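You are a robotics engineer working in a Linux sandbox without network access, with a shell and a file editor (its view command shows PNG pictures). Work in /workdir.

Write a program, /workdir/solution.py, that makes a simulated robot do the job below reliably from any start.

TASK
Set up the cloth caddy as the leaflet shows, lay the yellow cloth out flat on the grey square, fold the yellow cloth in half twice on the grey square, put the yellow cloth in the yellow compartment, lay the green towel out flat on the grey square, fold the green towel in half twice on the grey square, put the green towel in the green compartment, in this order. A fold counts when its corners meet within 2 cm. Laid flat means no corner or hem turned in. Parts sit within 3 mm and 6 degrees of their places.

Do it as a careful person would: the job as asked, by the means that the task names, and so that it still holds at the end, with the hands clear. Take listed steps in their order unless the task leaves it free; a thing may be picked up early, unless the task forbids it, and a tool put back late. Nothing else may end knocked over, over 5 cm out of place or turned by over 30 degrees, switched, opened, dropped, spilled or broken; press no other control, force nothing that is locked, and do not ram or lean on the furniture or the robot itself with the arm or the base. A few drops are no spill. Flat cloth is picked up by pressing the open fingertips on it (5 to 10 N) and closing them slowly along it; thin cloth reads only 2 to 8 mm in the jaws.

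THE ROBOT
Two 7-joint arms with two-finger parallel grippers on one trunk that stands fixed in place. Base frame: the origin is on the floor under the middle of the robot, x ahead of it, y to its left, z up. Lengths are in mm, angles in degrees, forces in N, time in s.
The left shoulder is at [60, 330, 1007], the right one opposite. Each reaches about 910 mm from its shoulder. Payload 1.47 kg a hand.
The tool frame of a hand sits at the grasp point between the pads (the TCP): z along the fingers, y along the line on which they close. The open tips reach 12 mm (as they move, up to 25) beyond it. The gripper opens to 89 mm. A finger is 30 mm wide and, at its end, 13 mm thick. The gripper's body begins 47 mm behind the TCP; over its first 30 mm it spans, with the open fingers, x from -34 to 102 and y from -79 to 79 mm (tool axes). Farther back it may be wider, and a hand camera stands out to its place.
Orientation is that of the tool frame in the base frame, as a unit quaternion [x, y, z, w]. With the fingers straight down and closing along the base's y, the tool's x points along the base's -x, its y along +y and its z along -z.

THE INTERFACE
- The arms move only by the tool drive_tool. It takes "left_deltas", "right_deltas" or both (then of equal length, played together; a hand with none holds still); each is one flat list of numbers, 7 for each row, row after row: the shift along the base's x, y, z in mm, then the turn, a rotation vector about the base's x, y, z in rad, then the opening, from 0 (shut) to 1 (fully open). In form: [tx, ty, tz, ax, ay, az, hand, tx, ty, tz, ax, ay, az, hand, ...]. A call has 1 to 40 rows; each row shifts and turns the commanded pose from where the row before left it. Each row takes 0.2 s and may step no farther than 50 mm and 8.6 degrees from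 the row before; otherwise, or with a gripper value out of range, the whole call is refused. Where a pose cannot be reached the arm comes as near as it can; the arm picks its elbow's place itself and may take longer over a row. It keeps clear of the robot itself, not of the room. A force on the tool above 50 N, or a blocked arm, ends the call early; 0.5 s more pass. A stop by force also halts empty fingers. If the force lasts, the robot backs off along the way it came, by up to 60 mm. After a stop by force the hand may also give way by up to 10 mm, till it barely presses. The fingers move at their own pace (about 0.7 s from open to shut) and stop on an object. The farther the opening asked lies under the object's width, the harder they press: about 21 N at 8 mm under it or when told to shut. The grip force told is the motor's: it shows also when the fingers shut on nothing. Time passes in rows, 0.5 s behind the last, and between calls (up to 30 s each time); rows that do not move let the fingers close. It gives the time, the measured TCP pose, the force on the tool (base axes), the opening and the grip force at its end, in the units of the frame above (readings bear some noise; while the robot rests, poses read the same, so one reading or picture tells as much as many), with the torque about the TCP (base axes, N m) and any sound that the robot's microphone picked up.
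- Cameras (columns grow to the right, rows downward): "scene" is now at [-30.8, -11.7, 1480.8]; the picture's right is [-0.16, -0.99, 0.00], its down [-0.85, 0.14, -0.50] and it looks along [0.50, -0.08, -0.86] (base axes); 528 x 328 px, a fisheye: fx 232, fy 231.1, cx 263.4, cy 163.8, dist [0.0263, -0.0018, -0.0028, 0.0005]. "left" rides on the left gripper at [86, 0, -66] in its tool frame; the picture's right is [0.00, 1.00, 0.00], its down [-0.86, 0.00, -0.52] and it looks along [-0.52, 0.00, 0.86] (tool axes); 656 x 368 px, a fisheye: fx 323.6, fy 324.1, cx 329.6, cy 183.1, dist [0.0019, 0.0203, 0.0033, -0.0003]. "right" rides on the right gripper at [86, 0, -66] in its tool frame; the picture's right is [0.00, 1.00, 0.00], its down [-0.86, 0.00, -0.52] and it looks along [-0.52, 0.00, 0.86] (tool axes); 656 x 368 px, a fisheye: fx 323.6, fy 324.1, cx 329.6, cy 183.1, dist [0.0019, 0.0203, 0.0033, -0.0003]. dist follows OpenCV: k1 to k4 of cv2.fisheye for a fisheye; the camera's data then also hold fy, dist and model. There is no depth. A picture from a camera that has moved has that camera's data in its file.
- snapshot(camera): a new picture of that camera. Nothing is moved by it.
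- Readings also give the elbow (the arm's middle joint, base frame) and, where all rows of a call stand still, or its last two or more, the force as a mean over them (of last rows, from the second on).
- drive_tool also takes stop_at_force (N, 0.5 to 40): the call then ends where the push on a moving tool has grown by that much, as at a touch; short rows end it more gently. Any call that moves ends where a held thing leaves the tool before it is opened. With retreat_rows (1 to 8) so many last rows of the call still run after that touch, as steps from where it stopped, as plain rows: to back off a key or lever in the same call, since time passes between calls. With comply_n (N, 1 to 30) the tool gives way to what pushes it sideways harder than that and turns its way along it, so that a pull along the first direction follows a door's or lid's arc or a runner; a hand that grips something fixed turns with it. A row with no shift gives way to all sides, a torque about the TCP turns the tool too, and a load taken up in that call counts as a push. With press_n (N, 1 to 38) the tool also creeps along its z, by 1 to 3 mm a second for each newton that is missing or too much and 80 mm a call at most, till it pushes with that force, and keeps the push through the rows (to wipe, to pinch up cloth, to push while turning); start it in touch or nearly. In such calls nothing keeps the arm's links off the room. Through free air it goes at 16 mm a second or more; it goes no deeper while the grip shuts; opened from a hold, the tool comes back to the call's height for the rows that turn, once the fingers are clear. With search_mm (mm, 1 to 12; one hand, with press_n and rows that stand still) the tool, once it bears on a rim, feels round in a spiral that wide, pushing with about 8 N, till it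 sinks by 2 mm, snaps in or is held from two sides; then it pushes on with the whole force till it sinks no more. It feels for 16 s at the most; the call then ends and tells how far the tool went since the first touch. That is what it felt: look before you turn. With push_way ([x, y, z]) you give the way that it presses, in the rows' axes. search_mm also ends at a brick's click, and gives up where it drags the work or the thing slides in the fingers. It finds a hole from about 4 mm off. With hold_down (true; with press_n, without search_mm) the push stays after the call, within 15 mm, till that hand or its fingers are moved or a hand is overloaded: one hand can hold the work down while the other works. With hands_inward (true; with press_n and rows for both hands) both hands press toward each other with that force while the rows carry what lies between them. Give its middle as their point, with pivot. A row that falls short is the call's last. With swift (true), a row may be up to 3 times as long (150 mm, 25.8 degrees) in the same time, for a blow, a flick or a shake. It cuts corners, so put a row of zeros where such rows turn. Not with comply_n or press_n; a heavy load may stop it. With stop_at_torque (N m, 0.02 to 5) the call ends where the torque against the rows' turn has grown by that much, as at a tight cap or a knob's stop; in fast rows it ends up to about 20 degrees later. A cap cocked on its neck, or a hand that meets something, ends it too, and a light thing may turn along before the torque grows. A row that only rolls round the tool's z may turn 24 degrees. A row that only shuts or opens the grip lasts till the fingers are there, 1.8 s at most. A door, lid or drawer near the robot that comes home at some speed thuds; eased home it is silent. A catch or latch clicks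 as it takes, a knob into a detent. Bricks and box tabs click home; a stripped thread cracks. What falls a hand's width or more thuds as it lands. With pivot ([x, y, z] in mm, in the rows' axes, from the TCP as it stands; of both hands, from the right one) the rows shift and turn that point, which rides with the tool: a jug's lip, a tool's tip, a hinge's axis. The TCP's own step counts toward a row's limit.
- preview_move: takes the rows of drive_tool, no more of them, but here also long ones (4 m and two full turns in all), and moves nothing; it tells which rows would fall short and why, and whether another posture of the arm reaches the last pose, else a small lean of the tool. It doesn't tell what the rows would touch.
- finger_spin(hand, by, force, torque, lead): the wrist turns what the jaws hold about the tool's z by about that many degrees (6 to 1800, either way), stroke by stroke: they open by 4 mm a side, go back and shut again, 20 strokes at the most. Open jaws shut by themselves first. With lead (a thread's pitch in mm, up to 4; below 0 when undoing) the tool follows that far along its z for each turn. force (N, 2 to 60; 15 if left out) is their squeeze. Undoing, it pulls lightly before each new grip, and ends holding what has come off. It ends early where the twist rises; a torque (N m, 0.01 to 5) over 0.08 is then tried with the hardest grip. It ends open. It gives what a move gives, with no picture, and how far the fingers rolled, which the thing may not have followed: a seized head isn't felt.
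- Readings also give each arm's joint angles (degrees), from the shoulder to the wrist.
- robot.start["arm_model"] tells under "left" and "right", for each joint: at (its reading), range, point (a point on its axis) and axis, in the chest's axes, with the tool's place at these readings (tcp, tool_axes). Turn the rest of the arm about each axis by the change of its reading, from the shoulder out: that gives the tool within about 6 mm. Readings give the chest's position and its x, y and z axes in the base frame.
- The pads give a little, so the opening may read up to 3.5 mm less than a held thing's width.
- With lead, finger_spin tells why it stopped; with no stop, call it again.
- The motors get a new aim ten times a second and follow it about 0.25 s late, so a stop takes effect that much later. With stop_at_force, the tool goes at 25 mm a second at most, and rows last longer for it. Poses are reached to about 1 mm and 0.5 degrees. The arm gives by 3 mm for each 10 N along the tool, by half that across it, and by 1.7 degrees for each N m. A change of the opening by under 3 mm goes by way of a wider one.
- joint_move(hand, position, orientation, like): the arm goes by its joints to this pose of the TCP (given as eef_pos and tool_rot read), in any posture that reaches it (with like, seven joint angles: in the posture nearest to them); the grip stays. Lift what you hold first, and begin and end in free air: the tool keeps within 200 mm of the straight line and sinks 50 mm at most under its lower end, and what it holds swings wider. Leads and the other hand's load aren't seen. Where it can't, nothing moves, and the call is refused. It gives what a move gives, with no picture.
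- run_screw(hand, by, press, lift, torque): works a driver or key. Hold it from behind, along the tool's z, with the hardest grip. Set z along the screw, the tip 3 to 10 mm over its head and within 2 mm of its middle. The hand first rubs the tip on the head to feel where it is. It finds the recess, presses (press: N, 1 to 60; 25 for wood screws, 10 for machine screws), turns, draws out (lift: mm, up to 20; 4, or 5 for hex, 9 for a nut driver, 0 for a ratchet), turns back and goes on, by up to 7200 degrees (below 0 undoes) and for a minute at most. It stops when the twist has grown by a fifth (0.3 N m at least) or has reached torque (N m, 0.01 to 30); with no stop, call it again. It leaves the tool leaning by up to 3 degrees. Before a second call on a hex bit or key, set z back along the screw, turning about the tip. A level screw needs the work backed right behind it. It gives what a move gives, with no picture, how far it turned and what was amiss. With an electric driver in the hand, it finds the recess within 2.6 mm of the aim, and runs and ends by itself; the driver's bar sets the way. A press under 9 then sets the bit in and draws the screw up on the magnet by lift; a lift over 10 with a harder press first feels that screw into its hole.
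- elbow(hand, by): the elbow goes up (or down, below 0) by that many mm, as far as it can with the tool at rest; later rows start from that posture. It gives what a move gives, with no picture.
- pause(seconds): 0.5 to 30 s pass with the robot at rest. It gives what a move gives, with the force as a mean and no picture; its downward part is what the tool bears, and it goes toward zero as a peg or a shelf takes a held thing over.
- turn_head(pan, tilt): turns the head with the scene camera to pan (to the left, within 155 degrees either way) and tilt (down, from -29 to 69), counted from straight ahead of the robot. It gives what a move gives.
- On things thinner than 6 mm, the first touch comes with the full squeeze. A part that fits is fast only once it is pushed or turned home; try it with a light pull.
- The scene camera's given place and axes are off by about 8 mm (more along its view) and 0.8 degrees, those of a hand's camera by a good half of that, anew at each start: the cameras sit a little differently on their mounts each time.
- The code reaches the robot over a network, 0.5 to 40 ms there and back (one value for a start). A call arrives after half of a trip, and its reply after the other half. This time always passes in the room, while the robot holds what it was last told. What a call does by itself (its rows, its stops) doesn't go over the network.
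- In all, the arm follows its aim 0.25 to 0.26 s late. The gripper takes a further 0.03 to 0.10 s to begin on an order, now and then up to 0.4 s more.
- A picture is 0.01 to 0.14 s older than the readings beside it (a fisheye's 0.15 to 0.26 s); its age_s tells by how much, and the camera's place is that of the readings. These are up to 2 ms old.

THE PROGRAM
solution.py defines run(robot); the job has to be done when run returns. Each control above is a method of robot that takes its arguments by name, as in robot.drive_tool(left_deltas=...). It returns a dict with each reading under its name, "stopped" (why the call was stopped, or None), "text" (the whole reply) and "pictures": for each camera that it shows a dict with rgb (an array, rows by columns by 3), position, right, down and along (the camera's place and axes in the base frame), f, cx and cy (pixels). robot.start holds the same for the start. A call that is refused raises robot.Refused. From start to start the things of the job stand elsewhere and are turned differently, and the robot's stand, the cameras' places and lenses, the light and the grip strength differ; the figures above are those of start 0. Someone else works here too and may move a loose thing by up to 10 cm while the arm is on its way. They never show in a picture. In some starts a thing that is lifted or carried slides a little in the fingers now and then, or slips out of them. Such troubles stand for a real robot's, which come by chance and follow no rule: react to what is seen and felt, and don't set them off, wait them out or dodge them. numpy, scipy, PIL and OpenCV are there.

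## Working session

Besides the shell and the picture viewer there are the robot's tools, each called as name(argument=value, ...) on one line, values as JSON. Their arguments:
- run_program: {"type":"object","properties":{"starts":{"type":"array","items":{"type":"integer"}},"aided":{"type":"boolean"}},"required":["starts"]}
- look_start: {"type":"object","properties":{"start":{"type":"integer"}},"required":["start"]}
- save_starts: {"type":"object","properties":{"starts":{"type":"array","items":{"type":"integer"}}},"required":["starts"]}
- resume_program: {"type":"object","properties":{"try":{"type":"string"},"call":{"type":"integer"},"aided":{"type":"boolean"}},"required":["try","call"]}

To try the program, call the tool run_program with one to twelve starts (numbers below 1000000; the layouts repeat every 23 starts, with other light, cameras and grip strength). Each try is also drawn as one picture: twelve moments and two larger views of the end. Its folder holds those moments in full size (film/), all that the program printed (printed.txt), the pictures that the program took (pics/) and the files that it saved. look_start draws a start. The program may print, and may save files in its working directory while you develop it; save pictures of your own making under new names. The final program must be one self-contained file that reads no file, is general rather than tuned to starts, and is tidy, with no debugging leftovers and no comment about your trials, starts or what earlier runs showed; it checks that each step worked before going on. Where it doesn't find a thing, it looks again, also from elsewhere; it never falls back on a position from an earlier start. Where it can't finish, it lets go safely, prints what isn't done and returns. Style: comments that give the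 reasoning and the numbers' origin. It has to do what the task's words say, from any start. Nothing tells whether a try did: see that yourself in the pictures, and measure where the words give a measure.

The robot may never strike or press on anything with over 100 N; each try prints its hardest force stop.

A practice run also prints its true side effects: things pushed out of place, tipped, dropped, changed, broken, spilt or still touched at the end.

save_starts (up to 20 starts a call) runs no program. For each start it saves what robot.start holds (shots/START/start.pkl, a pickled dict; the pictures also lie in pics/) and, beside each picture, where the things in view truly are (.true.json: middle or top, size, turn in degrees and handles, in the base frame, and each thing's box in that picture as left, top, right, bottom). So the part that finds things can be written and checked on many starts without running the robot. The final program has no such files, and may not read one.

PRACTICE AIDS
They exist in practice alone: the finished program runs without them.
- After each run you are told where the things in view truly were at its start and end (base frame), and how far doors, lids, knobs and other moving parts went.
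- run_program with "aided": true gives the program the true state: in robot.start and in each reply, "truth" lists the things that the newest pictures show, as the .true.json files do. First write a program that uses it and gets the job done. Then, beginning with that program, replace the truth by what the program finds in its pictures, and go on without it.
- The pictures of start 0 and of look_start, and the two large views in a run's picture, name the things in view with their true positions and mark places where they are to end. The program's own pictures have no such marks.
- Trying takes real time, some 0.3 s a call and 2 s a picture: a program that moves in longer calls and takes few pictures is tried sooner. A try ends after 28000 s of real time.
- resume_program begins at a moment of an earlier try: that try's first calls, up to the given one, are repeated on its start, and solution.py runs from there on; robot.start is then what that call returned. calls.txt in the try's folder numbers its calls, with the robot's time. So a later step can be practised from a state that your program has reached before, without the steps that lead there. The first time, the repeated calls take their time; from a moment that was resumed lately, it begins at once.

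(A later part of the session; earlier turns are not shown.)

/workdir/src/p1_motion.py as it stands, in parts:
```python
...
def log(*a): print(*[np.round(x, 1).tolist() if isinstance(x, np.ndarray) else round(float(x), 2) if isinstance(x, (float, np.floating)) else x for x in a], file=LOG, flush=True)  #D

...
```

```bash
cd /workdir/src; sed -n 280,400p p4_cloth.py
```

```text
                choices.append((cost, p, attitude(azimuth(hand, p) + 180 + np.clip(wound, -168, 168), min(lean, 32), out)))
        return min(choices, key=lambda choice: choice[0])[1:]

    def hover(self, p, a, jaw):
        return (*tips_at(at(p, 90), a), jaw)

    def seen_again(self, hand, corner, within):
        """The corner as the hand's camera now shows it, since it may have moved; None if it is gone."""
        view, grid = self.arms.view(hand), Grid(corner.tip, within + 40)
        mask = self.shown(view, grid, 2)
        if mask.sum() < 500:
            return None
        same = [c for c in corners_of(outline_of(mask, grid), 22) if norm(c.tip - corner.tip) < within and c.inward @ corner.inward > 0.6]
        if same and corner.angle:
            return min(same, key=lambda c: norm(c.tip - corner.tip) + 4 * c.doubt)
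        return corner if mask[norm(grid.points - corner.tip - 32 * corner.inward) < 5].any() else None

    def take_corner(self, hand, corner, within=45, **wishes):
        """Looks at the corner once more and pinches it, with a wider opening after a miss.

        Of corners that lie on one another, a light pinch gathers only the top one.
        """
        tries = [(self.jaw + more, 7) for more in (0, 5, 10)]
        for jaw, force in [(self.jaw - 4, 2.5), *tries] if self.doubled else tries:
            self.arms.move(hand, *self.hover(*self.corner_pose(hand, corner, jaw, **wishes), jaw), wait=1)
            corner = self.seen_again(hand, corner, within)
            if corner is None:
                break
            pose = self.corner_pose(hand, corner, jaw, **wishes)
            # The other hand may have dragged this corner after it.
            if self.arms.holds(OTHER[hand]) and clearance({**self.arms.p, hand: pose[0]}) < HAND_WIDTH - 8:
                log('  crowded', clearance({**self.arms.p, hand: pose[0]}))  #D
                break
            if self.pinch({hand: pose}, jaw, force=force):
                self.gripped[hand] = bearing(corner.inward) - self.arms.a[hand][0]
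                return True
        return False

    def held(self, hand):
        """The corner that a hand holds, moved and turned along with it."""
        inward = heading(self.arms.a[hand][0] + self.gripped.get(hand, 90))
        return Corner(self.arms.p[hand][:2] - 32 * inward, inward, 0, 0)

    def let_go(self, hands):
        self.arms.grip(hands, 40)
        self.arms.path([{hand: (at(self.arms.p[hand], max(self.arms.p[hand][2], 150)),) for hand in hands}])

    def unpinch(self, shifts, jaw):
        """The pinch run backwards, which smooths the ridge out again, while each hand moves by its shift."""
        arms = self.arms
        rows = {hand: [[0] * 7] * 5 + [[*shift / 4, 0, 0, 0, 0, width / FULL_OPENING]
                                       for width in np.linspace(max(arms.opening(hand) + 6, 14), jaw, 4)]
                for hand, shift in shifts.items()}
        arms.jaw.update(dict.fromkeys(shifts, jaw))
        arms.rows(rows, press_n=4, push_way=[0, 0, -1])
        arms.lift_off(shifts, 110, 4)

    def trail(self, hand, end=180):
        """Lifts the cloth clear and lays it down in a trail across the square, which brings out corners.

        True if the hand still holds it. The corner's middle line is turned along the trail, so that it fans out.
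        """
        arms, sign = self.arms, np.sign(end)
        yaw = arms.a[hand][0] - 90 * sign - bearing(self.held(hand).inward)
        yaw = 180 - SIDE[hand] * 35 + np.clip(wrap(yaw - 180 + SIDE[hand] * 35), -125, 125)

        def pose(y, z, lean, way):
            # The fingers lean away from their shoulder, for reach.
            return {hand: (at(self.square + (-45, sign * y), z), attitude(yaw, lean, -SIDE[hand] * way))}

        first = at(0.7 * arms.p[hand][:2] + 0.3 * (self.square - (45, 0)), 300)
        arms.path([{hand: (first, attitude((arms.a[hand][0] + yaw) / 2, 20, azimuth(hand, first)))},
                   pose(-60, 390, 30, 70), pose(-135, 385, 40, 70)])
        self.place = self.square + (-45, 30 * sign)
        if not arms.holds(hand):
            return False
        arms.path([pose(-80, 320, 40, 70), pose(10, 215, 30, 80), pose(115, 80, 30, 80), pose(abs(end), 45, 25, 90)], step=45)
        return arms.holds(hand)

    def unhook(self):
        """A cloth that is not where it was let go may hang on a finger's pad. If so, the other hand pulls it off."""
        arms = self.arms
        arms.grip(BOTH, 0)
        hand = next((hand for hand in BOTH if arms.holds(hand)), None)
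        log('  unhook', hand, arms.opening(L), arms.opening(R))  #D
        if hand is None:
            return False
        other, spot, self.gripped = OTHER[hand], self.square - (45, 60 * SIDE[hand]), {hand: 90 * SIDE[hand]}
        arms.path([{other: PARK[other]}])
        if self.trail(hand, 115 * SIDE[hand]):
            arms.move(other, *camera_over(spot, 410), FULL_OPENING, wait=3)
            grid = Grid(spot, 110, 3)
            clear = np.abs(grid.points[..., 1] - arms.p[hand][1]) > HAND_WIDTH + 10
            depth = ndi.distance_transform_edt(self.shown(arms.view(other), grid, 10)) * clear
            p = grid.points.reshape(-1, 2)[depth.argmax()]
            if depth.any() and self.pinch({other: (p, leaning_to_reach(other, p, 180))}, self.jaw, 30):
                arms.grip([hand], 60)
                arms.move(hand, arms.p[hand] + (0, 130 * SIDE[hand], 260), stop_at_force=20)
        self.let_go(BOTH)
        return True

    def put_down(self):
        """Frees both hands after a step that went wrong, without letting the cloth fall."""
        arms = self.arms
        holding = [hand for hand in BOTH if arms.holds(hand)]
        if holding and arms.p[holding[0]][2] > 100:
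            spare = OTHER[holding[0]]
            arms.path([{spare: (None, None, 54)}, {spare: PARK[spare]}])
            self.trail(holding[0])
        self.let_go(BOTH)

    # -- laying it flat

    def doubt(self, shape, corner):
        side = np.clip((corner.tip - shape.centre) @ unit(self.shunned) / 100, -0.8, 0.8)
        return min(corner.doubt + norm(self.shunned) * side, 8.5)

    def best_pair(self, shape):
        """Two corners, one for each hand, that seem to be the ends of one hem or else of a diagonal; or None."""
        choices = []
        for left, right in permutations(shape.corners, 2):
```

```bash
cd /workdir/src; cat p1_motion.py; cat ../dev/mock.py
```

```text
"""Sets up the cloth caddy, then flattens, folds twice and stows the yellow cloth and the green towel.

Lengths are in mm, angles in degrees, forces in N. Places are in the base frame, except that heights
are counted from the table top. "Near" and "far" are along x, as the robot sees them.
"""
from dataclasses import dataclass
from itertools import permutations

import cv2
import numpy as np
from scipy import ndimage as ndi
from scipy.optimize import least_squares
from scipy.spatial.transform import Rotation as Rot
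import pickle  #D
LOG = open('log.txt', 'a')  #D
def log(*a): print(*[np.round(x, 1).tolist() if isinstance(x, np.ndarray) else round(float(x), 2) if isinstance(x, (float, np.floating)) else x for x in a], file=LOG, flush=True)  #D

L, R = 'left', 'right'
BOTH = (L, R)
SIDE = {L: 1, R: -1}
OTHER = {L: R, R: L}

# From the robot's description.
SHOULDER = {L: (60, 330), R: (60, -330)}
FULL_OPENING = 89
TIP = 24.4                  # the shut fingertips reach this far beyond the TCP, pressed lightly
CAMERA = (86, 0, -66)       # the hand camera's place in the tool frame
CAMERA_LEAN = 29            # with the tool leaning so, the camera looks about straight down
# From its joint axes: the wrist lies this far behind the TCP, and at table height it can be
# this far from the shoulder with a little to spare.
WRIST, WRIST_REACH = 290, 706
DESK_HEIGHT = 740           # a standard desk; only the first guess, the survey feels the real height


class Failed(Exception):
    """A step could not be done, even after trying again."""


# ---------------------------------------------------------------- geometry

def vec(*numbers):
    return np.array(numbers, float)


UP = vec(0, 0, 1)


def norm(v):
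    return np.linalg.norm(v, axis=-1)


def unit(v):
    return v / (norm(v) + 1e-12)


def at(p, z):
    """The point above p at height z."""
    return vec(p[0], p[1], z)


def heading(angle):
    return vec(np.cos(np.radians(angle)), np.sin(np.radians(angle)))


def bearing(v):
    return float(np.degrees(np.arctan2(v[1], v[0])))


def wrap(angle, period=360):
    return (angle + period / 2) % period - period / 2


def cross(a, b):
    return a[..., 0] * b[..., 1] - a[..., 1] * b[..., 0]


def azimuth(hand, p):
    return bearing(p[:2] - SHOULDER[hand])


def radius(hand, p):
    return float(norm(p[:2] - SHOULDER[hand]))


def attitude(yaw, lean=0.0, way=0.0):
    """A hand's attitude as three numbers that can be added and interpolated.

    The fingers point down and close across the bearing yaw, toward which the camera looks; then
    they are swung out by lean toward the bearing way. The yaw is never wrapped, since the wrist's
    stop must not be crossed: it lies where the camera looks straight away from the shoulder.
    """
    return np.r_[yaw, lean * heading(way)]


def easy_yaw(hand, p, yaw, period=360):
    """The equal of yaw that keeps the wrist nearest the middle of its range at p."""
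    middle = 180 + azimuth(hand, p)
    return middle + wrap(yaw - middle, period)


def rotation(a):
    return (Rot.from_rotvec(np.radians([a[2], -a[1], 0])) * Rot.from_euler('z', a[0], degrees=True)
            * Rot.from_quat([0, 1, 0, 0]))


def attitude_of(rot, near_yaw):
    fingers = rot.apply(UP)
    a = attitude(0, np.degrees(np.arccos(np.clip(-fingers[2], -1, 1))), bearing(fingers))
    a[0] = near_yaw + wrap(-bearing((rotation(a).inv() * rot).apply([1, 0, 0])) - near_yaw)
    return a


def tips_at(p, a):
    """The pose (TCP, attitude) that puts the end of the fingers at p."""
    return p - TIP * rotation(a).apply(UP), a


def camera_over(p, height, yaw=180, more_lean=0):
    """The pose (TCP, attitude) from which the hand camera looks down on p."""
    a = attitude(yaw, CAMERA_LEAN + more_lean, yaw + 180)
    return at(p, height) - rotation(a).apply(CAMERA), a


def swung(pose, pivot, axis, angle):
    """The pose (TCP, attitude) turned by angle about an axis through pivot."""
    turn = Rot.from_rotvec(np.radians(angle) * axis)
    return pivot + turn.apply(pose[0] - pivot), attitude_of(turn * rotation(pose[1]), pose[1][0])


def lean_to_reach(hand, p, way):
    """The least lean toward way that brings the wrist within reach for fingers at p."""
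    for lean in range(0, 33, 2):
        if radius(hand, p[:2] - WRIST * np.sin(np.radians(lean)) * heading(way)) < WRIST_REACH:
            return lean
    return 90


# A waiting hand hangs in front of its shoulder, clear of the table and of the other arm.
PARK = {L: (vec(430, 400, 260), attitude(190)), R: (vec(430, -400, 260), attitude(170))}


# ---------------------------------------------------------------- motion

class Arms:
    """Turns waypoints into rows for drive_tool and keeps each hand's aim: p, a and jaw (in mm)."""

    def __init__(self, robot):
        self.robot, self.last = robot, robot.start
        self.level = DESK_HEIGHT
        self.mount = {camera: np.zeros(6) for camera in (L, R, 'scene')}
        self.p, self.a, self.jaw = {}, {}, {}
        self.calls = self.shots = 0  #D
        for hand in BOTH:
            # The last joint tells how far the wrist is wound up.
            wound = SIDE[hand] * self.last[hand + '_joint angles'][6]
            self.a[hand] = attitude(180 + azimuth(hand, self.place(hand)) + wound)
            self.jaw[hand] = FULL_OPENING
            self.sync(hand)

    def place(self, hand):
        return np.array(self.last[hand + '_eef_pos']) - self.level * UP

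    def turned(self, hand):
        return Rot.from_quat(self.last[hand + '_tool_rot'])

    def opening(self, hand):
        return self.last[hand + '_opening']

    def holds(self, hand):
        """Empty jaws read 0; the thinnest thing here, one layer of cloth, reads 2."""
        return self.jaw[hand] == 0 and self.opening(hand) > 0.8

    def sync(self, hand):
        self.p[hand] = self.place(hand)
        self.a[hand] = attitude_of(self.turned(hand), self.a[hand][0])

    def view(self, camera):
        reply = self.robot.snapshot(camera=camera)
        self.calls += 1; self.shots += 1; self.truth = {t['name']: t for t in reply.get('truth', [])}  #D
        pickle.dump(dict(pic=reply['pictures'][camera], level=self.level, mount=self.mount[camera], truth=self.truth, last={k: v for k, v in self.last.items() if k not in ('pictures', 'truth')}), open(f'snap_{self.shots:03d}_{camera}.pkl', 'wb'))  #D
        return View(reply['pictures'][camera], self.level, self.mount[camera])

    def rows(self, rows, **options):
        """Plays {hand: rows}. True if they ran to their end and the hands arrived."""
        for first in range(0, len(next(iter(rows.values()))), 40):
            deltas = {hand + '_deltas': np.ravel(rows[hand][first:first + 40]).astype(float).tolist() for hand in rows}
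            self.last = self.robot.drive_tool(**deltas, **options)
            self.calls += 1  #D
            if 'sound' in self.last['text'].lower() or 'heard' in self.last['text'].lower(): log('   SOUND', [l for l in self.last['text'].split('\n') if 'sound' in l.lower() or 'heard' in l.lower()])  #D
            if self.last['stopped']:
                if 'as much as was asked' not in self.last['stopped']: log('   STOP', self.calls, self.last['stopped'])  #D
                break
        arrived = not self.last['stopped']
        for hand in rows:
            off = np.degrees((self.turned(hand) * rotation(self.a[hand]).inv()).magnitude())
            short = norm(self.place(hand) - self.p[hand]) > 12 or off > 3
            if not getattr(self, 'quiet', 0) and short and not self.last['stopped'] and 'press_n' not in options: log('   SHORT', self.calls, hand, self.p[hand], self.a[hand], self.place(hand), off, self.last[hand + '_joint angles'])  #D
            if short or self.last['stopped'] or 'press_n' in options:
                self.sync(hand)
            arrived &= not short
        return arrived

    def path(self, waypoints, step=48, turn=8.3, wait=0, **options):
        """Goes through waypoints {hand: (p, a, jaw)}; what is None or left out stays as it is.

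        step and turn are the most for one row, just under drive_tool's limits; wait adds still rows.
        """
        hands = [hand for hand in BOTH if any(hand in w for w in waypoints)]
        rows = {hand: [] for hand in hands}
        for w in waypoints:
            goal = {}
            for hand in hands:
                given = (*w.get(hand, ()), None, None, None)
                now = (self.p[hand], self.a[hand], self.jaw[hand])
                goal[hand] = [old if new is None else new for old, new in zip(now, given)]
            n = max(1, *(int(np.ceil(norm(goal[hand][0] - self.p[hand]) / step - 1e-6)) for hand in hands))
            while True:
                turns = {}
                for hand in hands:
                    stages = [rotation(a) for a in np.linspace(self.a[hand], goal[hand][1], n + 1)]
                    turns[hand] = [(b * a.inv()).as_rotvec() for a, b in zip(stages, stages[1:])]
                most = np.degrees(norm(np.array(list(turns.values()))).max())
                if most <= turn:
                    break
                n = max(n + 1, int(n * most / turn))
            for hand in hands:
                p, a, jaw = goal[hand]
                rows[hand] += [[*(p - self.p[hand]) / n, *t, jaw / FULL_OPENING] for t in turns[hand]]
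                self.p[hand], self.a[hand], self.jaw[hand] = p, a, jaw
        for hand in hands:
            rows[hand] += [[0] * 6 + [self.jaw[hand] / FULL_OPENING]] * wait
        return self.rows(rows, **options)

    def move(self, hand, p=None, a=None, jaw=None, **options):
        return self.path([{hand: (p, a, jaw)}], **options)

    def rise(self, hands, by, **options):
        return self.path([{hand: (self.p[hand] + by * UP,) for hand in hands}], **options)

    def lift_off(self, hands, by, force):
        """Rises from a push. The outstretched arm gives by up to 0.9 mm a newton, so its aim is read anew."""
        self.quiet = 1  #D
        self.rise(hands, by + 0.9 * force, wait=1)
        self.quiet = 0  #D
        for hand in hands:
            self.sync(hand)

    def grip(self, hands, jaw):
        self.path([{hand: (None, None, jaw) for hand in hands}])

    def settle(self, hand, p, a, jaw=None):
        """Goes to a pose and takes out what the arm missed it by, down to its steps of about 1 mm."""
        arrived = self.move(hand, p, a, jaw, wait=2)
        for _ in range(3):
            if not arrived or norm(self.place(hand) - p) < 1:
                break
            self.sync(hand)
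            arrived = self.move(hand, p, a, wait=1)
        return arrived

    def press(self, hand, force, rows=4, **options):
        still = [0] * 6 + [self.jaw[hand] / FULL_OPENING]
        self.rows({hand: [still] * rows}, press_n=force, push_way=[0, 0, -1], **options)

    def feel(self, hand, p, a, force):
        """Presses the shut fingertips on what should be at p and returns the height found."""
        self.move(hand, *tips_at(p + 50 * UP, a), 0, wait=1)
        if self.move(hand, *tips_at(p + 12 * UP, a), stop_at_force=5):
            self.move(hand, *tips_at(p - 7 * UP, a), step=2.5, stop_at_force=3)
        if self.last['stopped']:
            self.press(hand, force)
        height = (self.place(hand) + TIP * self.turned(hand).apply(UP))[2]
        log('   feel', p, height, self.last[hand + '_ft_force'])  #D
        self.lift_off([hand], 30, force)
        return height

    def look(self, hand, p, height, yaw=180, more_lean=0):
        """A hand's picture of p from above; the still rows outlast the picture's lag of 0.26 s."""
        jaw = 0 if self.holds(hand) else FULL_OPENING
        self.path([{hand: (*camera_over(p, height, yaw, more_lean), jaw), OTHER[hand]: PARK[OTHER[hand]]}], wait=3)
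        return self.view(hand)

    def untwist(self, hand):
        """Long turns can leave the elbow swung aside, where the arm soon runs out of reach."""
        joints = self.last[hand + '_joint angles']
        if abs(joints[2]) > 50 or abs(joints[4]) > 75:
            plain = [azimuth(hand, self.p[hand]), 10, 0, 100, 0, 60, 0]
            try:
                self.last = self.robot.joint_move(hand=hand, position=(self.p[hand] + self.level * UP).tolist(),
                                                  orientation=rotation(self.a[hand]).as_quat().tolist(), like=plain)
            except self.robot.Refused:
                log('   untwist refused', hand, joints)  #D
                return
            self.calls += 1; log('   untwist', hand, joints, self.last[hand + '_joint angles'])  #D
            self.sync(hand)
import sys,glob,pickle,os,copy,numpy as np
sys.path.insert(0,'/workdir'); os.makedirs('/tmp/mock',exist_ok=True); os.chdir('/tmp/mock')
from solution import *
def snap(run,n): return pickle.load(open(glob.glob(f'/workdir/runs/{run}/snap_{n:03d}_*')[0],'rb'))
class Mock:
    class Refused(Exception): pass
    def __init__(s,sn,verbose=False): s.sn=sn; s.start=s.state=dict(sn['last']); s.v=verbose
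    def snapshot(s,camera): return dict(s.state,pictures={camera:s.sn['pic']})
    def turn_head(s,**k): return s.state
    def pause(s,**k): return s.state
    def joint_move(s,**k): return s.state
    def drive_tool(s,**k):
        st=s.state=dict(s.state,stopped=None)
        for h in BOTH:
            if h+'_deltas' not in k: continue
            rows=np.reshape(k[h+'_deltas'],(-1,7)); m=3 if k.get('swift') else 1
            assert len(rows)<=40 and norm(rows[:,:3]).max()<=50*m and np.degrees(norm(rows[:,3:6]).max())<=8.6*m and 0<=rows[:,6].min() and rows[:,6].max()<=1,rows
            p=np.array(st[h+'_eef_pos'],float); r=Rot.from_quat(st[h+'_tool_rot'])
            for row in rows: p=p+row[:3]; r=Rot.from_rotvec(row[3:6])*r
            if 'stop_at_force' in k or 'press_n' in k: p[2]=max(p[2],s.sn['level']+24)
            st[h+'_eef_pos']=p.tolist(); st[h+'_tool_rot']=r.as_quat().tolist(); st[h+'_opening']=max(rows[-1,6]*89,4); st[h+'_ft_force']=[0,0,k.get('press_n',0)]
            st['time']+=0.2*len(rows)+0.5
            if s.v: print(h,len(rows),(p-[0,0,s.sn['level']]).round(0),'tips',(p-[0,0,s.sn['level']]+TIP*r.apply(UP)).round(0),attitude_of(r,200).round(0),round(rows[-1,6]*89),{a:b for a,b in k.items() if 'deltas' not in a},'wrist',round(radius(h,p-WRIST*r.apply(UP))))
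        return st
def setup(run,n,colour,layers,sq,verbose=True):
    sn=snap(run,n); arms=Arms(Mock(sn,verbose)); arms.level=sn['level']; arms.mount={h:sn['mount'] for h in (L,R,'scene')}
    for h in BOTH: arms.sync(h)
    c=Cloth(arms,colour,vec(*sq),Caddy(vec(620,sq[1]-295),0)); v=View(sn['pic'],sn['level'],sn['mount']); z=c.thick*(layers-.5); g=Grid(v.eye[:2]+(25,0),270)
    return c,Shape(v,g,ndi.binary_fill_holes(c.patches(v,g,z)[0]),z)
```

```bash
cd /workdir; grep -h -c STOP runs/03[2-7]_start*/log.txt | paste -sd' '; grep STOP runs/03[2-7]_start*/log.txt | cut -c1-260; echo; sed -n 1,200p runs/036_start161/log.txt | cut -c1-200 | head -70; head -c 1500 runs/036_start161/calls.txt
```

```text
1 2 2 0 0 0 0 0 0 0 0 0 2 2 3 0 2 3 2 0 1 2 3 2 0 0 1 0 0 0 2 3 0 0 0 0 2 2 1 2 1 1 0 2 3 1 0 2 1 1 0 5 0 0 0 0 0 0 0 0 0 0 0 0 0 0 0 0 0 0 0 0
runs/032_start124/log.txt:   STOP 186 stopped in row 5 (right hand): the force on the tool passed its limit at 50 N (the readings are from after the stop); the commanded pose is now the measured one
runs/032_start125/log.txt:   STOP 83 stopped in row 3 (left hand): the held thing left the tool; the commanded pose is now the measured one
runs/032_start125/log.txt:   STOP 84 stopped in row 1 (left hand): the held thing left the tool; the commanded pose is now the measured one
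runs/032_start126/log.txt:   STOP 126 stopped in row 6 (right hand): the force on the tool passed its limit at 50 N (the readings are from after the stop); the commanded pose is now the measured one
runs/032_start126/log.txt:   STOP 214 stopped in row 6 (right hand): the force on the tool passed its limit at 50 N (the readings are from after the stop); the commanded pose is now the measured one
runs/033_start136/log.txt:   STOP 85 stopped in row 4 (right hand): it sank and bears again, or is held from two sides; the commanded pose is now the measured one
runs/033_start136/log.txt:   STOP 113 stopped in row 4 (right hand): it sank and bears again, or is held from two sides; the commanded pose is now the measured one
runs/033_start137/log.txt:   STOP 95 stopped in row 4 (right hand): it sank and bears again, or is held from two sides; the commanded pose is now the measured one
runs/033_start137/log.txt:   STOP 123 stopped in row 4 (right hand): it sank and bears again, or is held from two sides; the commanded pose is now the measured one
runs/033_start138/log.txt:   STOP 87 stopped in row 4 (right hand): it sank and bears again, or is held from two sides; the commanded pose is now the measured one
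runs/033_start138/log.txt:   STOP 115 stopped in row 4 (right hand): it sank and bears again, or is held from two sides; the commanded pose is now the measured one
runs/033_start138/log.txt:   STOP 124 stopped in row 4 (right hand): it sank and bears again, or is held from two sides; the commanded pose is now the measured one
runs/033_start140/log.txt:   STOP 78 stopped in row 4 (right hand): it sank and bears again, or is held from two sides; the commanded pose is now the measured one
runs/033_start140/log.txt:   STOP 132 stopped in row 4 (right hand): it sank and bears again, or is held from two sides; the commanded pose is now the measured one
runs/033_start141/log.txt:   STOP 104 stopped in row 4 (right hand): it sank and bears again, or is held from two sides; the commanded pose is now the measured one
runs/033_start141/log.txt:   STOP 166 stopped in row 4 (right hand): it sank and bears again, or is held from two sides; the commanded pose is now the measured one
runs/033_start141/log.txt:   STOP 175 stopped in row 4 (right hand): it sank and bears again, or is held from two sides; the commanded pose is now the measured one
runs/033_start142/log.txt:   STOP 81 stopped in row 4 (right hand): it sank and bears again, or is held from two sides; the commanded pose is now the measured one
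runs/033_start142/log.txt:   STOP 252 stopped in row 3 (left hand): the held thing left the tool; the commanded pose is now the measured one
runs/033_start144/log.txt:   STOP 106 stopped in row 7 (right hand): the held thing left the tool; the commanded pose is now the measured one
runs/033_start145/log.txt:   STOP 82 stopped in row 4 (right hand): it sank and bears again, or is held from two sides; the commanded pose is now the measured one
runs/033_start145/log.txt:   STOP 137 stopped in row 4 (right hand): it sank and bears again, or is held from two sides; the commanded pose is now the measured one
runs/033_start146/log.txt:   STOP 86 stopped in row 2 (right hand): the force on the tool passed its limit at 50 N (the readings are from after the stop); the commanded pose is now the measured one
runs/033_start146/log.txt:   STOP 120 stopped in row 4 (right hand): it sank and bears again, or is held from two sides; the commanded pose is now the measured one
runs/033_start146/log.txt:   STOP 149 stopped in row 4 (right hand): it sank and bears again, or is held from two sides; the commanded pose is now the measured one
runs/033_start147/log.txt:   STOP 82 stopped in row 4 (right hand): it sank and bears again, or is held from two sides; the commanded pose is now the measured one
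runs/033_start147/log.txt:   STOP 109 stopped in row 4 (right hand): it sank and bears again, or is held from two sides; the commanded pose is now the measured one
runs/034_start102/log.txt:   STOP 47 stopped in row 3 (right hand): the held thing left the tool; the commanded pose is now the measured one
runs/034_start106/log.txt:   STOP 59 stopped in row 4 (right hand): the held thing left the tool; the commanded pose is now the measured one
runs/034_start106/log.txt:   STOP 79 stopped in row 4 (left hand): the held thing left the tool; the commanded pose is now the measured one
runs/034_start107/log.txt:   STOP 43 stopped in row 7 (right hand): the held thing left the tool; the commanded pose is now the measured one
runs/034_start107/log.txt:   STOP 75 stopped in row 4 (left hand): the held thing left the tool; the commanded pose is now the measured one
runs/034_start107/log.txt:   STOP 84 stopped in row 4 (left hand): the held thing left the tool; the commanded pose is now the measured one
runs/035_start148/log.txt:   STOP 84 stopped in row 4 (right hand): it sank and bears again, or is held from two sides; the commanded pose is now the measured one
runs/035_start148/log.txt:   STOP 112 stopped in row 4 (right hand): it sank and bears again, or is held from two sides; the commanded pose is now the measured one
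runs/035_start149/log.txt:   STOP 117 stopped in row 4 (right hand): it sank and bears again, or is held from two sides; the commanded pose is now the measured one
runs/035_start149/log.txt:   STOP 145 stopped in row 4 (right hand): it sank and bears again, or is held from two sides; the commanded pose is now the measured one
runs/035_start150/log.txt:   STOP 112 stopped in row 4 (right hand): it sank and bears again, or is held from two sides; the commanded pose is now the measured one
runs/035_start151/log.txt:   STOP 82 stopped in row 4 (right hand): it sank and bears again, or is held from two sides; the commanded pose is now the measured one
runs/035_start151/log.txt:   STOP 108 stopped in row 4 (right hand): it sank and bears again, or is held from two sides; the commanded pose is now the measured one
runs/035_start152/log.txt:   STOP 110 stopped in row 4 (right hand): it sank and bears again, or is held from two sides; the commanded pose is now the measured one
runs/035_start153/log.txt:   STOP 84 stopped in row 4 (right hand): it sank and bears again, or is held from two sides; the commanded pose is now the measured one
runs/035_start155/log.txt:   STOP 82 stopped in row 4 (right hand): it sank and bears again, or is held from two sides; the commanded pose is now the measured one
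runs/035_start155/log.txt:   STOP 110 stopped in row 4 (right hand): it sank and bears again, or is held from two sides; the commanded pose is now the measured one
runs/035_start156/log.txt:   STOP 85 stopped in row 4 (right hand): it sank and bears again, or is held from two sides; the commanded pose is now the measured one
runs/035_start156/log.txt:   STOP 109 stopped in row 16 (right hand): the held thing left the tool; the commanded pose is now the measured one
runs/035_start156/log.txt:   STOP 205 stopped in row 4 (right hand): it sank and bears again, or is held from two sides; the commanded pose is now the measured one
runs/035_start157/log.txt:   STOP 84 stopped in row 4 (right hand): it sank and bears again, or is held from two sides; the commanded pose is now the measured one
runs/035_start159/log.txt:   STOP 84 stopped in row 4 (right hand): it sank and bears again, or is held from two sides; the commanded pose is now the measured one
runs/035_start159/log.txt:   STOP 114 stopped in row 4 (right hand): it sank and bears again, or is held from two sides; the commanded pose is now the measured one
runs/036_start153/log.txt:   STOP 271 stopped in row 10 (right hand): the held thing left the tool; the commanded pose is now the measured one
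runs/036_start154/log.txt:   STOP 88 stopped in row 4 (right hand): it sank and bears again, or is held from two sides; the commanded pose is now the measured one
runs/036_start161/log.txt:   STOP 89 stopped in row 7 (right hand): the force on the tool passed its limit at 50 N (the readings are from after the stop); the commanded pose is now the measured one
runs/036_start161/log.txt:   STOP 153 stopped in row 18 (right hand): the force on the tool passed its limit at 50 N (the readings are from after the stop); the commanded pose is now the measured one
runs/036_start161/log.txt:   STOP 272 stopped in row 3 (right hand): the force on the tool passed its limit at 50 N (the readings are from after the stop); the commanded pose is now the measured one
runs/036_start161/log.txt:   STOP 278 stopped in row 3 (right hand): the force on the tool passed its limit at 50 N (the readings are from after the stop); the commanded pose is now the measured one
runs/036_start161/log.txt:   STOP 377 stopped in row 10 (left hand): the force on the tool passed its limit at 53 N (the readings are from after the stop); the commanded pose is now the measured one

   feel [537.5, -65.0, 0.0] 0.2 [0.5, -0.9, 3.6]
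level 740.2
mounts [604.17, -4.85, -0.04, 175.16, 2.68, -4.59, 5.69, 0.09, -0.22, -0.31, 0.7, -2.45, 13.27, 0.0, -0.36, -0.24] 0.21 720
fewest 119
caddy [619.127, -300.005, -0.046, 1.004] 0.11 144
   untwist right [116.9, -52.7, -105.2, 90.3, -22.2, 70.7, -79.9] [-62.7, 51.4, 73.8, 90.4, -20.8, 70.1, -80.8]
   untwist right [-138.0, 28.2, 135.4, 129.8, -20.4, 72.2, 17.4] [-10.4, -19.0, -0.3, 130.5, -0.1, 68.6, -0.7]
look 015 t 81.3 cover 0.29 centre [545.8, 217.5] sides [154.1, 146.7, 112.1, 186.9] fill 1.02 seams 3920 oblong [210.6, 148.7, 154.2]
  pinch left 60 z [28.6] [40.0] f [7.4] open [11.8] [4.9]
VARIANT
look 017 t 101.7 cover 0.36 centre [804.1, 348.7] sides [179.5, 84.8, 233.8, 147.2] fill 1.19 seams 3043 oblong [228.0, 181.3, 72.8]
  pinch left 54 z [28.0] [38.2] f [7.4] open [10.8] [6.4]
look 019_d t 123.2 cover 0.62 centre [618.6, 27.5] sides [272.9, 248.5, 227.9, 160.9] fill 1.11 seams 516 oblong [275.1, 268.3, 107.7]
  pinch left 54 z [28.0] [39.8] f [7.8] open [6.2] [4.9]
  pinch right 54 z [28.8] [38.1] f [6.1] open [4.7] [4.7]
  low 185.61
  way 1 stretched 186.11 4.8 4.7
look 022_s t 165.5 cover 1.0 centre [606.3, -6.7] sides [269.5, 268.1, 271.6, 268.1] fill 1.04 seams 0 oblong [281.0, 277.5, 1.0]
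FLAT green 165.5
  unmoved 0
   STOP 89 stopped in row 7 (right hand): the force on the tool passed its limit at 50 N (the readings are from after the stop); the commanded pose is now the measured one
  pinch left right 54 z [29.2, 30.1] [45.1, 46.1] f [3.3, 2.7] open [10.4, 10.6] [5.1, 4.4]
  unhook right 0.1 13.2
  pinch left 54 z [33.5] [43.6] f [7.7] open [11.7] [11.1]
   SHORT 107 left [564.5, 51.2, 43.6] [180.1, -0.1, -0.0] [565.7, 30.9, 59.4] 3.17 [26.6, 32.6, 3.8, 101.5, 0.3, 43.7, 29.0]
  unhook right 0.0 3.4
  pinch left 54 z [31.7] [44.7] f [8.3] open [6.7] [4.5]
   SHORT 123 left [543.1, 58.5, 44.7] [180.2, -0.1, 0.9] [546.3, 40.6, 58.0] 2.73 [15.2, 30.7, 17.2, 106.4, -12.5, 43.1, 37.6]
   untwist right [-14.2, -14.2, 50.3, 121.7, -8.9, 43.9, 42.9] [-8.0, -11.7, 45.4, 121.1, -13.5, 44.7, 46.4]
  unhook right 0.1 3.5
  pinch left 54 z [36.6] [47.7] f [7.9] open [8.8] [8.5]
   SHORT 140 left [543.3, 56.9, 47.7] [180.2, -0.1, 0.1] [545.6, 39.9, 63.2] 2.94 [3.0, 32.7, 30.5, 106.4, -20.4, 44.4, 43.1]
look 031_s t 286.6 cover 0.17 centre [538.6, -432.3] sides [67.1, 163.2, 50.4, 185.9] fill 1.27 seams 0 oblong [195.0, 78.0, 0.0]
  pinch right 54 z [31.3] [43.5] f [7.4] open [13.1] [12.2]
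   STOP 153 stopped in row 18 (right hand): the force on the tool passed its limit at 50 N (the readings are from after the stop); the commanded pose is now the measured one
   untwist left [-23.4, -4.1, 61.1, 114.7, -20.5, 46.1, 50.6] [-0.4, -2.8, 39.3, 114.6, -22.3, 46.4, 51.5]
look 033_d t 309.1 cover 0.28 centre [572.1, 87.1] sides [190.9, 111.8, 210.3, 62.8] fill 1.22 seams 1723 oblong [222.2, 144.2, 76.7]
  pinch left 50 z [29.5] [41.2] f [2.2] open [7.5] [7.5]
  trail
  partner 035_p 3.65 293.21
  pinch right 50 z [32.2] [44.0] f [2.8] open [7.6] [7.6]
  low 261.95
  way -1 stretched 243.81 6.5 7.6
   untwist right [-16.2, 5.3, 58.4, 108.2, -31.1, 50.3, 57.4] [34.4, 2.5, 5.5, 108.8, -24.8, 48.3, 53.2]
  unhook None 0.1 0.1
look 038_s t 364.5 cover 0.43 centre [511.9, -12.9] sides [233.1, 196.6, 312.3, 33.9] fill 1.18 seams 1042 oblong [315.4, 176.8, 101.0]
  pinch left 50 z [29.8] [41.7] f [3.0] open [4.9] [4.9]
  pinch right 50 z [29.1] [39.6] f [1.6] open [4.8] [4.8]
  low 175.48
  way 1 stretched 165.3 4.9 4.8
   SHORT 210 left [719.7, 77.8, 38.0] [179.9, 12.0, -3.2] [724.5, 75.0, 68.2] 2.26 [14.0, 48.7, 10.1, 77.1, -13.2, 40.8, 28.3]
   SHORT 211 right [719.7, -87.5, 38.0] [180.4, 12.0, 3.2] [709.5, -80.3, 36.1] 1.36 [19.1, 49.1, 2.6, 80.3, -3.2, 38.6, 21.8]
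   SHORT 212 left [724.5, 75.0, 150.0] [179.5, 14.1, -4.0] [721.2, 79.7, 120.1] 2.41 [13.6, 44.9, 11.0, 73.7, -11.5, 50.2, 26.5]
   SHORT 212 right [709.5, -80.3, 150.0] [181.2, 11.3, 4.2] [719.8, -87.2, 150.2] 1.26 [19.0, 41.3, 2.2, 74.3, -3.0, 51.9, 21.7]
look 041_x t 400.6 cover 0.88 centre [599.5, 1.7] sides [197.0, 264.9, 273.7, 266.6] fill 1.08 seams 1210 oblong [279.1, 276.4, 173.6]
  pinch left 54 z [28.5] [41.9] f [5.9] open [6.1] [5.0]
  pinch right 54 z [28.4] [40.6] f [7.9] open [6.8] [6.4]
  way -1 stretched 171.81 5.0 4.5
look 044_s t 442.1 cover 0.99 centre [590.3, -8.0] sides [272.6, 273.8, 255.8, 269.8] fill 1.05 seams 0 oblong [286.8, 279.0, 0.0]
FLAT green 442.1
  unmoved 0
  pinch left right 54 z [29.4, 28.0] [41.3, 39.7] f [6.2, 6.8] open [7.7, 4.1] [7.0, 4.1]
  hang 6.6 4.1
look 046fold1 t 470.7 cover 0.51 centre [587.6, 22.1] sides [136.3, 270.3, 139.0, 262.5] fill 1.06 seams 9 oblong [282.2, 143.8, 140.3]
  neat 2 [-1.8, -2.7] 0.95 0
  unmoved 1623
STEP green 2 False 474.5
look 048 t 481.2 cover 0.52 centre [588.0, 21.7] sides [137.3, 274.5, 140.2, 266.4] fill 1.06 seams 16 oblong [285.6, 145.6, 140.2]
  pinch left 50 z [32.7] [43.6] f [2.8] open [8.7] [8.7]
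   SHORT 266 right [694.2, -4.9, 33.9] [234.8, 1.2, 1.6] [700.5, -5.3, 50.3] 1.11 [10.7, 69.3, 39.7, 46.9, -39.0, 71.1, -14.7]
1 5.6 s drive_tool
2 5.6 s snapshot
3 9.0 s drive_tool
4 9.1 s snapshot
5 12.5 s drive_tool
6 15.2 s drive_tool
7 17.2 s drive_tool
8 19.1 s drive_tool
9 20.4 s drive_tool
10 21.4 s drive_tool
11 24.3 s drive_tool
12 24.3 s snapshot
13 27.3 s drive_tool
14 27.3 s snapshot
15 30.1 s drive_tool
16 30.1 s snapshot
17 32.5 s drive_tool
18 32.5 s snapshot
19 35.7 s drive_tool
20 35.8 s snapshot
21 39.3 s drive_tool
22 39.4 s snapshot
23 42.1 s drive_tool
24 42.2 s snapshot
25 44.5 s drive_tool
26 44.6 s snapshot
27 47.8 s drive_tool
28 47.8 s snapshot
29 63.0 s drive_tool
30 63.0 s snapshot
31 67.0 s drive_tool
32 67.0 s snapshot
33 71.7 s joint_move
34 75.2 s drive_tool
35 75.3 s snapshot
36 77.5 s drive_tool
37 77.5 s snapshot
38 81.3 s joint_move
39 83.5 s drive_tool
40 87.0 s drive_tool
41 90.3 s drive_tool
42 91.8 s drive_tool
43 95.2 s drive_tool
44 96.3 s drive_tool
45 97.3 s drive_tool
46 99.2 s drive_tool
47 99.3 s snapshot
48 101.7 s drive_tool
49 101.7 s snapshot
50 102.9 s drive_tool
51 105.1 s drive_tool
52 105.1 s snapshot
53 106.5 s drive_tool
54 107.9 s drive_tool
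55 111.3 s drive_tool
56 112.7 s drive_tool
57 116.8 s drive_tool
58 118.6 s drive_tool
59 119.9 s drive_tool
60 123.2 s drive_tool
61 123.2 s snapshot
62 125.9 s drive_tool
63 126.9 s drive_tool
64 126.9 s snapshot
65 128.3 s drive_tool
66 129.7 s drive_tool
67 137.6 s drive_tool
68 139.1 s drive_tool
69 140.0 s drive_tool
70 140.1 s snapshot
71 141.7 s drive_tool
72 143.1 s drive_tool
73 146.6 s drive_t
```

```bash
cd /workdir; grep -H unhook runs/03[0-7]_start*/log.txt | cut -c1-160; sed -n 262,282p src/p4_cloth.py
```

```text
runs/032_start125/log.txt:  unhook None 0.0 0.0
runs/032_start126/log.txt:  unhook None 0.0 0.0
runs/032_start127/log.txt:  unhook None 0.0 0.0
runs/032_start127/log.txt:  unhook right 0.0 8.6
runs/032_start127/log.txt:look 040unhooked t 372.5 cover 0.27 centre [532.6, -195.4] sides [137.7, 137.7, 133.3, 132.2] fill 1.1 seams 1 oblong [148.7, 143.2, 1
runs/032_start128/log.txt:  unhook None 0.0 0.0
runs/032_start128/log.txt:look 037unhooked t 389.3 cover 0.51 centre [623.2, -36.8] sides [117.2, 280.5, 128.3, 280.2] fill 1.12 seams 239 oblong [284.2, 141.5,
runs/032_start131/log.txt:  unhook None 0.0 0.1
runs/032_start131/log.txt:look 037unhooked t 376.2 cover 0.47 centre [606.1, 84.3] sides [119.1, 278.8, 126.7, 237.3] fill 1.14 seams 2418 oblong [280.5, 150.6,
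runs/032_start133/log.txt:  unhook right 0.2 11.9
runs/032_start133/log.txt:look 038unhooked t 382.5 cover 0.29 centre [527.4, -138.5] sides [109.1, 119.1, 139.3, 174.2] fill 1.25 seams 488 oblong [174.0, 150.0
runs/032_start134/log.txt:  unhook None 0.0 0.0
runs/032_start135/log.txt:  unhook None 0.0 0.1
runs/033_start138/log.txt:  unhook None 0.0 0.0
runs/033_start142/log.txt:  unhook None 0.0 0.0
runs/035_start148/log.txt:  unhook None 0.1 0.1
runs/035_start148/log.txt:  unhook None 0.0 0.0
runs/035_start149/log.txt:  unhook None 0.1 0.2
runs/035_start151/log.txt:  unhook None 0.1 0.0
runs/035_start152/log.txt:  unhook None 0.0 0.0
runs/035_start152/log.txt:  unhook None 0.1 0.0
runs/035_start157/log.txt:  unhook None 0.1 0.1
runs/035_start159/log.txt:  unhook None 0.0 0.0
runs/035_start159/log.txt:  unhook None 0.0 0.2
runs/036_start153/log.txt:  unhook None 0.2 0.0
runs/036_start160/log.txt:  unhook None 0.2 0.2
runs/036_start160/log.txt:  unhook None 0.1 0.2
runs/036_start160/log.txt:  unhook None 0.0 0.2
runs/036_start160/log.txt:  unhook None 0.0 0.0
runs/036_start160/log.txt:  unhook None 0.0 0.0
runs/036_start161/log.txt:  unhook right 0.1 13.2
runs/036_start161/log.txt:  unhook right 0.0 3.4
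runs/036_start161/log.txt:  unhook right 0.1 3.5
runs/036_start161/log.txt:  unhook None 0.1 0.1
runs/036_start161/log.txt:  unhook None 0.0 0.0
runs/036_start162/log.txt:  unhook None 0.3 0.0
runs/036_start162/log.txt:  unhook None 0.0 0.2
runs/036_start162/log.txt:  unhook None 0.0 0.1
runs/036_start162/log.txt:  unhook None 0.0 0.0
runs/036_start163/log.txt:  unhook None 0.2 0.0
runs/036_start163/log.txt:  unhook None 0.0 0.0
runs/036_start163/log.txt:  unhook None 0.0 0.0
runs/036_start163/log.txt:  unhook None 0.0 0.0
runs/036_start163/log.txt:  unhook None 0.1 0.0
runs/036_start165/log.txt:  unhook None 0.0 0.0
runs/036_start167/log.txt:  unhook None 0.1 0.0
runs/036_start168/log.txt:  unhook None 0.1 0.1
runs/036_start169/log.txt:  unhook None 0.0 0.0
runs/036_start169/log.txt:  unhook None 0.0 0.0
runs/037_start195/log.txt:  unhook None 0.2 0.0

    def corner_pose(self, hand, corner, jaw, ridge=0, twist=0):
        """Where and how to pinch a corner, with both fingers just inside its two hems.

        ridge is the wanted angle of the gathered ridge to the corner's middle line, and twist the
        turn that the hand is to make afterwards. They give way to the arm's reach and the wrist's stop.
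        """
        inward, choices = bearing(corner.inward), []
        for angle in range(-45, 46, 15):
            p = corner.tip + sum(heading(inward + k) * max(16, 3 + (jaw / 2 + 6) * abs(np.sin(np.radians(angle - k)))) for k in (-45, 45))
            if not corner.angle:
                p = corner.tip + 36 * corner.inward
            out = azimuth(hand, p) + wrap(inward + angle - azimuth(hand, p), 180)
            lean = lean_to_reach(hand, p, out)      # only along the ridge, or one finger would not touch
            for flip in (0, 180):
                wound = wrap(inward + angle + flip - azimuth(hand, p) - 180)
                now, later = abs(wound), abs(wound + twist)
                cost = abs(angle - ridge) / 15 + lean / 5 + max(now, later) / 200 + max(0, now - 150) / 3 + max(0, later - 150) / 8
                choices.append((cost, p, attitude(azimuth(hand, p) + 180 + np.clip(wound, -168, 168), min(lean, 32), out)))
        return min(choices, key=lambda choice: choice[0])[1:]
```

```bash
cd /workdir; cat > dev/sc.py <<'EOF'
import glob,re,sys
for f in sorted(glob.glob('runs/0[23]*_start*/log.txt')):
    lay=None; seq=[]; out=[]
    for l in open(f):
        m=re.match(r'look \d+(\S*) t (\S+) cover (\S+)',l)
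        if m: cover=float(m.group(3))
        m=re.match(r'\s+scoop (\S+) open (\S+) (\S+)',l)
        if m: seq.append((int(float(m.group(1))),float(m.group(3)),cover))
        m=re.match(r'STEP (\S+) (\d) (\S+)',l)
        if m and seq:
            if m.group(1)==sys.argv[1] and m.group(2)==sys.argv[2]: out+= [f'{j}:{r}{"+" if m.group(3)=="True" else "-"}' for j,r,c in seq]
            seq=[]
    if out: print(f.split('/')[1],' '.join(out))
EOF
python3 dev/sc.py yellow 4; echo; python3 dev/sc.py green 4; echo;  python3 dev/sc.py green 2 | tail -40; echo; python3 dev/sc.py yellow 2 | tail -30
```

```text
028_start13 54:12.4-
028_start14 46:8.4+
028_start16 54:6.8+
028_start21 46:8.1+
030_start100 47:8.8+
030_start101 47:8.1+
030_start102 47:8.4+
030_start103 47:8.8+
030_start104 47:8.5+
030_start105 47:8.7+
030_start106 47:8.5+
030_start107 47:8.5+
030_start109 47:3.5- 53:6.2+
030_start111 47:8.8+
033_start142 47:8.5+
033_start147 47:8.7+
035_start148 47:8.5+
035_start149 47:8.9+
035_start150 47:13.9- 53:6.5- 44:10.2+
035_start151 47:13.8- 53:6.8+
035_start152 47:8.5+
035_start155 47:8.8+
035_start156 47:6.6+
035_start157 47:6.0- 53:6.5- 44:6.9+

030_start100 47:9.7+
030_start101 47:11.7+
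030_start106 47:12.0+
030_start107 47:9.6+
030_start109 47:13.1+
033_start147 59:13.2+
035_start148 59:14.3+
035_start149 59:12.3- 65:14.9+
035_start150 59:16.0+
035_start151 59:13.0+
035_start152 59:16.4+
035_start155 59:11.7- 65:14.1+
035_start156 59:17.9+
035_start157 59:15.3+

031_start114 46:12.4+
031_start115 46:9.8+
031_start116 46:10.6+
031_start117 46:10.3+ 66:11.0+ 46:12.8+
031_start119 46:12.0+ 46:12.5+
031_start120 46:9.9+ 50:10.6+ 46:10.1+
031_start121 46:10.5+
031_start123 46:12.0+ 46:12.4+
033_start147 46:10.7+
035_start148 46:5.6+ 46:12.4+
035_start149 46:11.2+
035_start150 46:10.5+
035_start151 46:6.9+
035_start152 46:10.1+
035_start155 46:9.9+
035_start156 46:10.0+
035_start157 46:10.1+
036_start153 46:11.7+ 59:16.8+ 59:15.7+ 46:12.6+
036_start154 46:11.3+
036_start160 46:13.3+
036_start162 46:9.4+
036_start163 46:11.1+
036_start164 46:11.5+ 59:12.0+ 59:15.5+ 46:9.6+
036_start165 46:12.9+ 59:15.4+ 59:15.2+ 46:10.6+
036_start166 46:8.3+ 59:14.5+ 59:14.3+ 46:10.4+
036_start167 46:7.1+ 59:15.3+ 59:11.7+ 59:14.9+ 59:14.7+ 46:9.5+
036_start168 46:10.6+ 59:14.0+ 59:11.1+ 59:15.3+ 59:13.0+ 46:12.2+
036_start169 46:9.5+ 59:16.2+ 59:15.8+ 59:12.1+ 46:10.6+
037_start184 46:13.1+
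037_start185 46:11.7+
037_start186 46:9.9+
037_start187 46:10.7+
037_start188 46:12.8+
037_start189 46:7.1+
037_start190 46:12.5+
037_start191 46:9.8+
037_start192 46:12.4+
037_start193 46:11.9+
037_start194 46:10.5+
037_start195 46:9.0+

028_start18 46:5.0+
028_start19 46:6.4+
028_start21 46:6.2+
028_start51 46:3.9- 46:3.4- 46:12.0+ 46:11.9+
028_start52 46:6.8+
028_start53 46:4.4+ 46:12.7+
030_start100 47:6.3+
030_start101 47:5.8+
030_start102 47:6.3+
030_start103 47:5.3+
030_start104 47:6.9+
030_start105 47:8.0+
030_start106 47:6.6+
030_start107 47:7.4+
030_start108 47:2.8- 53:3.5-
030_start109 47:3.1- 47:3.9- 53:3.3- 47:6.6+
030_start110 47:2.7- 47:5.9+
030_start111 47:6.2+ 47:7.3+
031_start118 47:6.5+ 47:3.9+ 47:12.4+
031_start122 47:6.9+ 47:4.7+ 60:4.3+ 60:3.9+ 47:12.1+
033_start142 47:7.2+
033_start147 47:7.6+
035_start148 47:6.0+
035_start149 47:5.6+
035_start150 47:7.5+
035_start151 47:6.2+
035_start152 47:6.8+
035_start155 47:6.8+
035_start156 47:6.2+
035_start157 47:9.9+
```

```bash
cd /workdir; cat src/m_land2.py; ls runs | awk -F_ '{print $1}' | uniq -c | tail -22 | paste -sd' '
```

```text
import random
def lshot(c, tag):
    c.shot(tag, L)

def left_top(c, centre):
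    p = centre + (-85, 80)
    return (*camera_over(p, 250, 180 + azimuth(L, p), 8), FULL_OPENING)

def left_side(c, centre):
    return (at(centre + (-75, 215), 95), attitude(104, 78, -76), FULL_OPENING)

def poser(c, centre, u0):
    way = c.caddy.turn + 90
    def pose(u, by, z, roll=0):
        return {R: tips_at(at(centre + by * heading(way) + (u + u0) * heading(way - 90), z), attitude(way + 90, 12, way) + attitude(0, roll, way - 90))}
    return pose

def landing(c, kind, n, pose):
    half, low, d = CLOTH / 4, FLOOR + 3 * c.thick + 8, n + 24
    if kind == 'wall':
        return pose(0, 150, n + 80), [pose(0, 150, n + 25), pose(0, INNER - 0.35 * n, WALL + 0.6 * n)], [pose(0, INNER - 0.8 * n, WALL + 0.1 * n), pose(0, half - n, low)]
    if kind == 'diag':
        return pose(-90, 140, n + 80), [pose(-90, 140, n + 25), pose(-50, INNER - 0.35 * n, WALL + 0.6 * n)], [pose(-18, INNER - 0.8 * n, WALL + 0.1 * n), pose(8, half - n, low)]
    if kind == 'side':
        return pose(-50, 150, n + 80), [pose(-50, 150, n + 25), pose(-50, INNER - 0.35 * n, WALL + 0.6 * n)], [pose(-50, half - n + 8, WALL + 15), pose(-10, half - n + 3, WALL), pose(12, half - n, low)]
    if kind == 'dirside':
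        return pose(-25, 55, n + 80), [pose(-25, 55, n + 16)], [pose(-22, 40, 0.85 * n + 4), pose(10, half - 0.5 * n - 5, 0.62 * n + 4), pose(14, half - 0.85 * n - 6, 0.3 * n + 4), pose(14, half - n - 6, low)]
    if kind == 'rolldiag':
        return pose(-75, 140, d + 70, 40), [pose(-75, 140, d + 25, 40), pose(-40, INNER - 0.35 * n, WALL + 0.65 * n, 30)], [pose(-12, INNER - 0.8 * n, WALL + 12, 12), pose(8, half - n, low)]
    if kind == 'rolldirect':
        return pose(-55, 52, d + 70, 40), [pose(-55, 52, d + 8, 40)], [pose(-22, half - 0.55 * n, 0.85 * n, 28), pose(-2, half - 0.88 * n - 3, 0.5 * n, 12), pose(8, half - n - 6, low)]

GRIPS = [(59, 23, 0), (46, 26, 0), (76, 23, 0), (59, 23, 24)]

def land_experiment(robot, arms, k, colour):
    rng = random.Random(k)
    square = survey(arms)
    caddy = find_caddy(arms)
    y = Cloth(arms, 'yellow', square, caddy); sh = y.look(); p = sh.centre
    if y.pinch({L: (p, attitude(180))}, 60, 60):
        far = min(square[1] + 560, 520)
        arms.path([{L: (at(p, 230),)}, {L: (vec(490, far - 60, 200),)}, {L: (vec(490, far, 80),)}])
    y.let_go([L])
    c = Cloth(arms, colour, square, caddy); c.cap = CAP = 270; log('VARIANT')
    shape = None
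    while arms.last['time'] < CAP:
        shape = c.lay_flat(shape)
        if not c.fold_once(shape):
            c.put_down(); shape = None; continue
        c.tag = 'fold1'; shape = c.look(2)
        if not c.neat(shape, 2): continue
        if not c.fold_again(shape, *SCOOP[colour][2]):
            log('STEP', colour, 2, False, arms.last['time']); c.put_down(); c.tag = ''; shape = None; continue
        log('STEP', colour, 2, True, arms.last['time'])
        c.tag = 'fold2'; shape = c.look(4)
        if not c.neat(shape, 4) and c.smooth(shape):
            c.tag = 'smooth'; shape = c.look(4)
        c.peek(shape, 'corner')
        return trials(c, shape, rng, *GRIPS[k % 4])

def trials(c, shape, rng, jaw, push, u0):
    arms, square = c.arms, c.square
    step = SCOOP[c.colour][4][0]
    log('GRIP', shape.tag, jaw, push, u0)
    edge, way = shape.side(SLANT - 180)
    edge = shape.edge(edge + u0 * heading(way + 90) - 30 * heading(way), heading(way))
    if not c.scoop(shape, edge, way, step, jaw, push, 1.6 * c.thick):
        c.put_down(); return
    n, a = CLOTH / 2 - 12 - jaw / 2, attitude(way + 270, 12, way + 180)
    g0, d = edge - (jaw - 4) * heading(way), heading(way + 180 + 35)
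    arms.path([{R: tips_at(at(g0 + by * d, z), a + attitude(0, roll, way + 90))} for by, z, roll in ((20, 55, 15), (65, n + 45, 36), (65, n + 100, 40))], step=20)
    centre = c.caddy.compartment('yellow'); pose = poser(c, centre, u0)
    first = ['rolldiag', 'rolldirect']; rng.shuffle(first)
    rest = ['diag', 'side', 'dirside', 'wall']; rng.shuffle(rest)
    kinds = first[:1] + rest + first[1:]
    for i, kind in enumerate(kinds):
        if not arms.holds(R): log('LOST'); break
        hang, over, down = landing(c, kind, n, pose)
        if i in (0, 1):
            arms.path([pose(-20, 55, n + 100, 40 * (i == 0))], step=30)
            arms.path([{L: left_side(c, centre + (0, 70)), **pose(-20, 55, n + (80, 62)[i], 40 * (i == 0))}], wait=3); lshot(c, 'L_hang' + 'roll' * (i == 0))
            arms.path([{L: (at(arms.p[L], 200) + (-40, 140, 0), attitude(140, 30, -50))}])
        arms.path([hang], step=30)
        ok = arms.path(over, step=20) and arms.path(down, step=6, stop_at_force=6)
        arms.path([{L: left_top(c, centre)}], wait=3); lshot(c, 'L_' + kind)
        log('LANDED', kind, i, ok, arms.opening(R), arms.shots, arms.last['time'])
        if i == len(kinds) - 1 or arms.last['time'] > 430:
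            arms.path([{R: (None, None, width)} for width in (26, 38, 46)], wait=2)
            arms.path([{L: (arms.p[L] + (-20, 210, 0),)}])
            arms.rise([R], 90, step=15); c.colour = 'yellow'; c.stowed()
            return
        arms.path([{L: (arms.p[L] + (-20, 230, 0),)}])
        arms.path([pose(0, -10, 60), pose(0, 30, n + 25), pose(0, 40, n + 80)], step=20)


def run(robot):
    arms, k = Arms(robot), layout_of(robot)
    try:
        land_experiment(robot, arms, k, 'green')
    except Failed as trouble:
        log('FAILED', trouble)
    log('END', arms.last['time'])
     12 017       1 018       6 019       6 020       2 021      12 022      12 023      12 024      12 025      12 026      12 027      12 028      12 029      12 030      12 031      12 032      12 033      12 034      12 035      12 036      12 037      10 999
```

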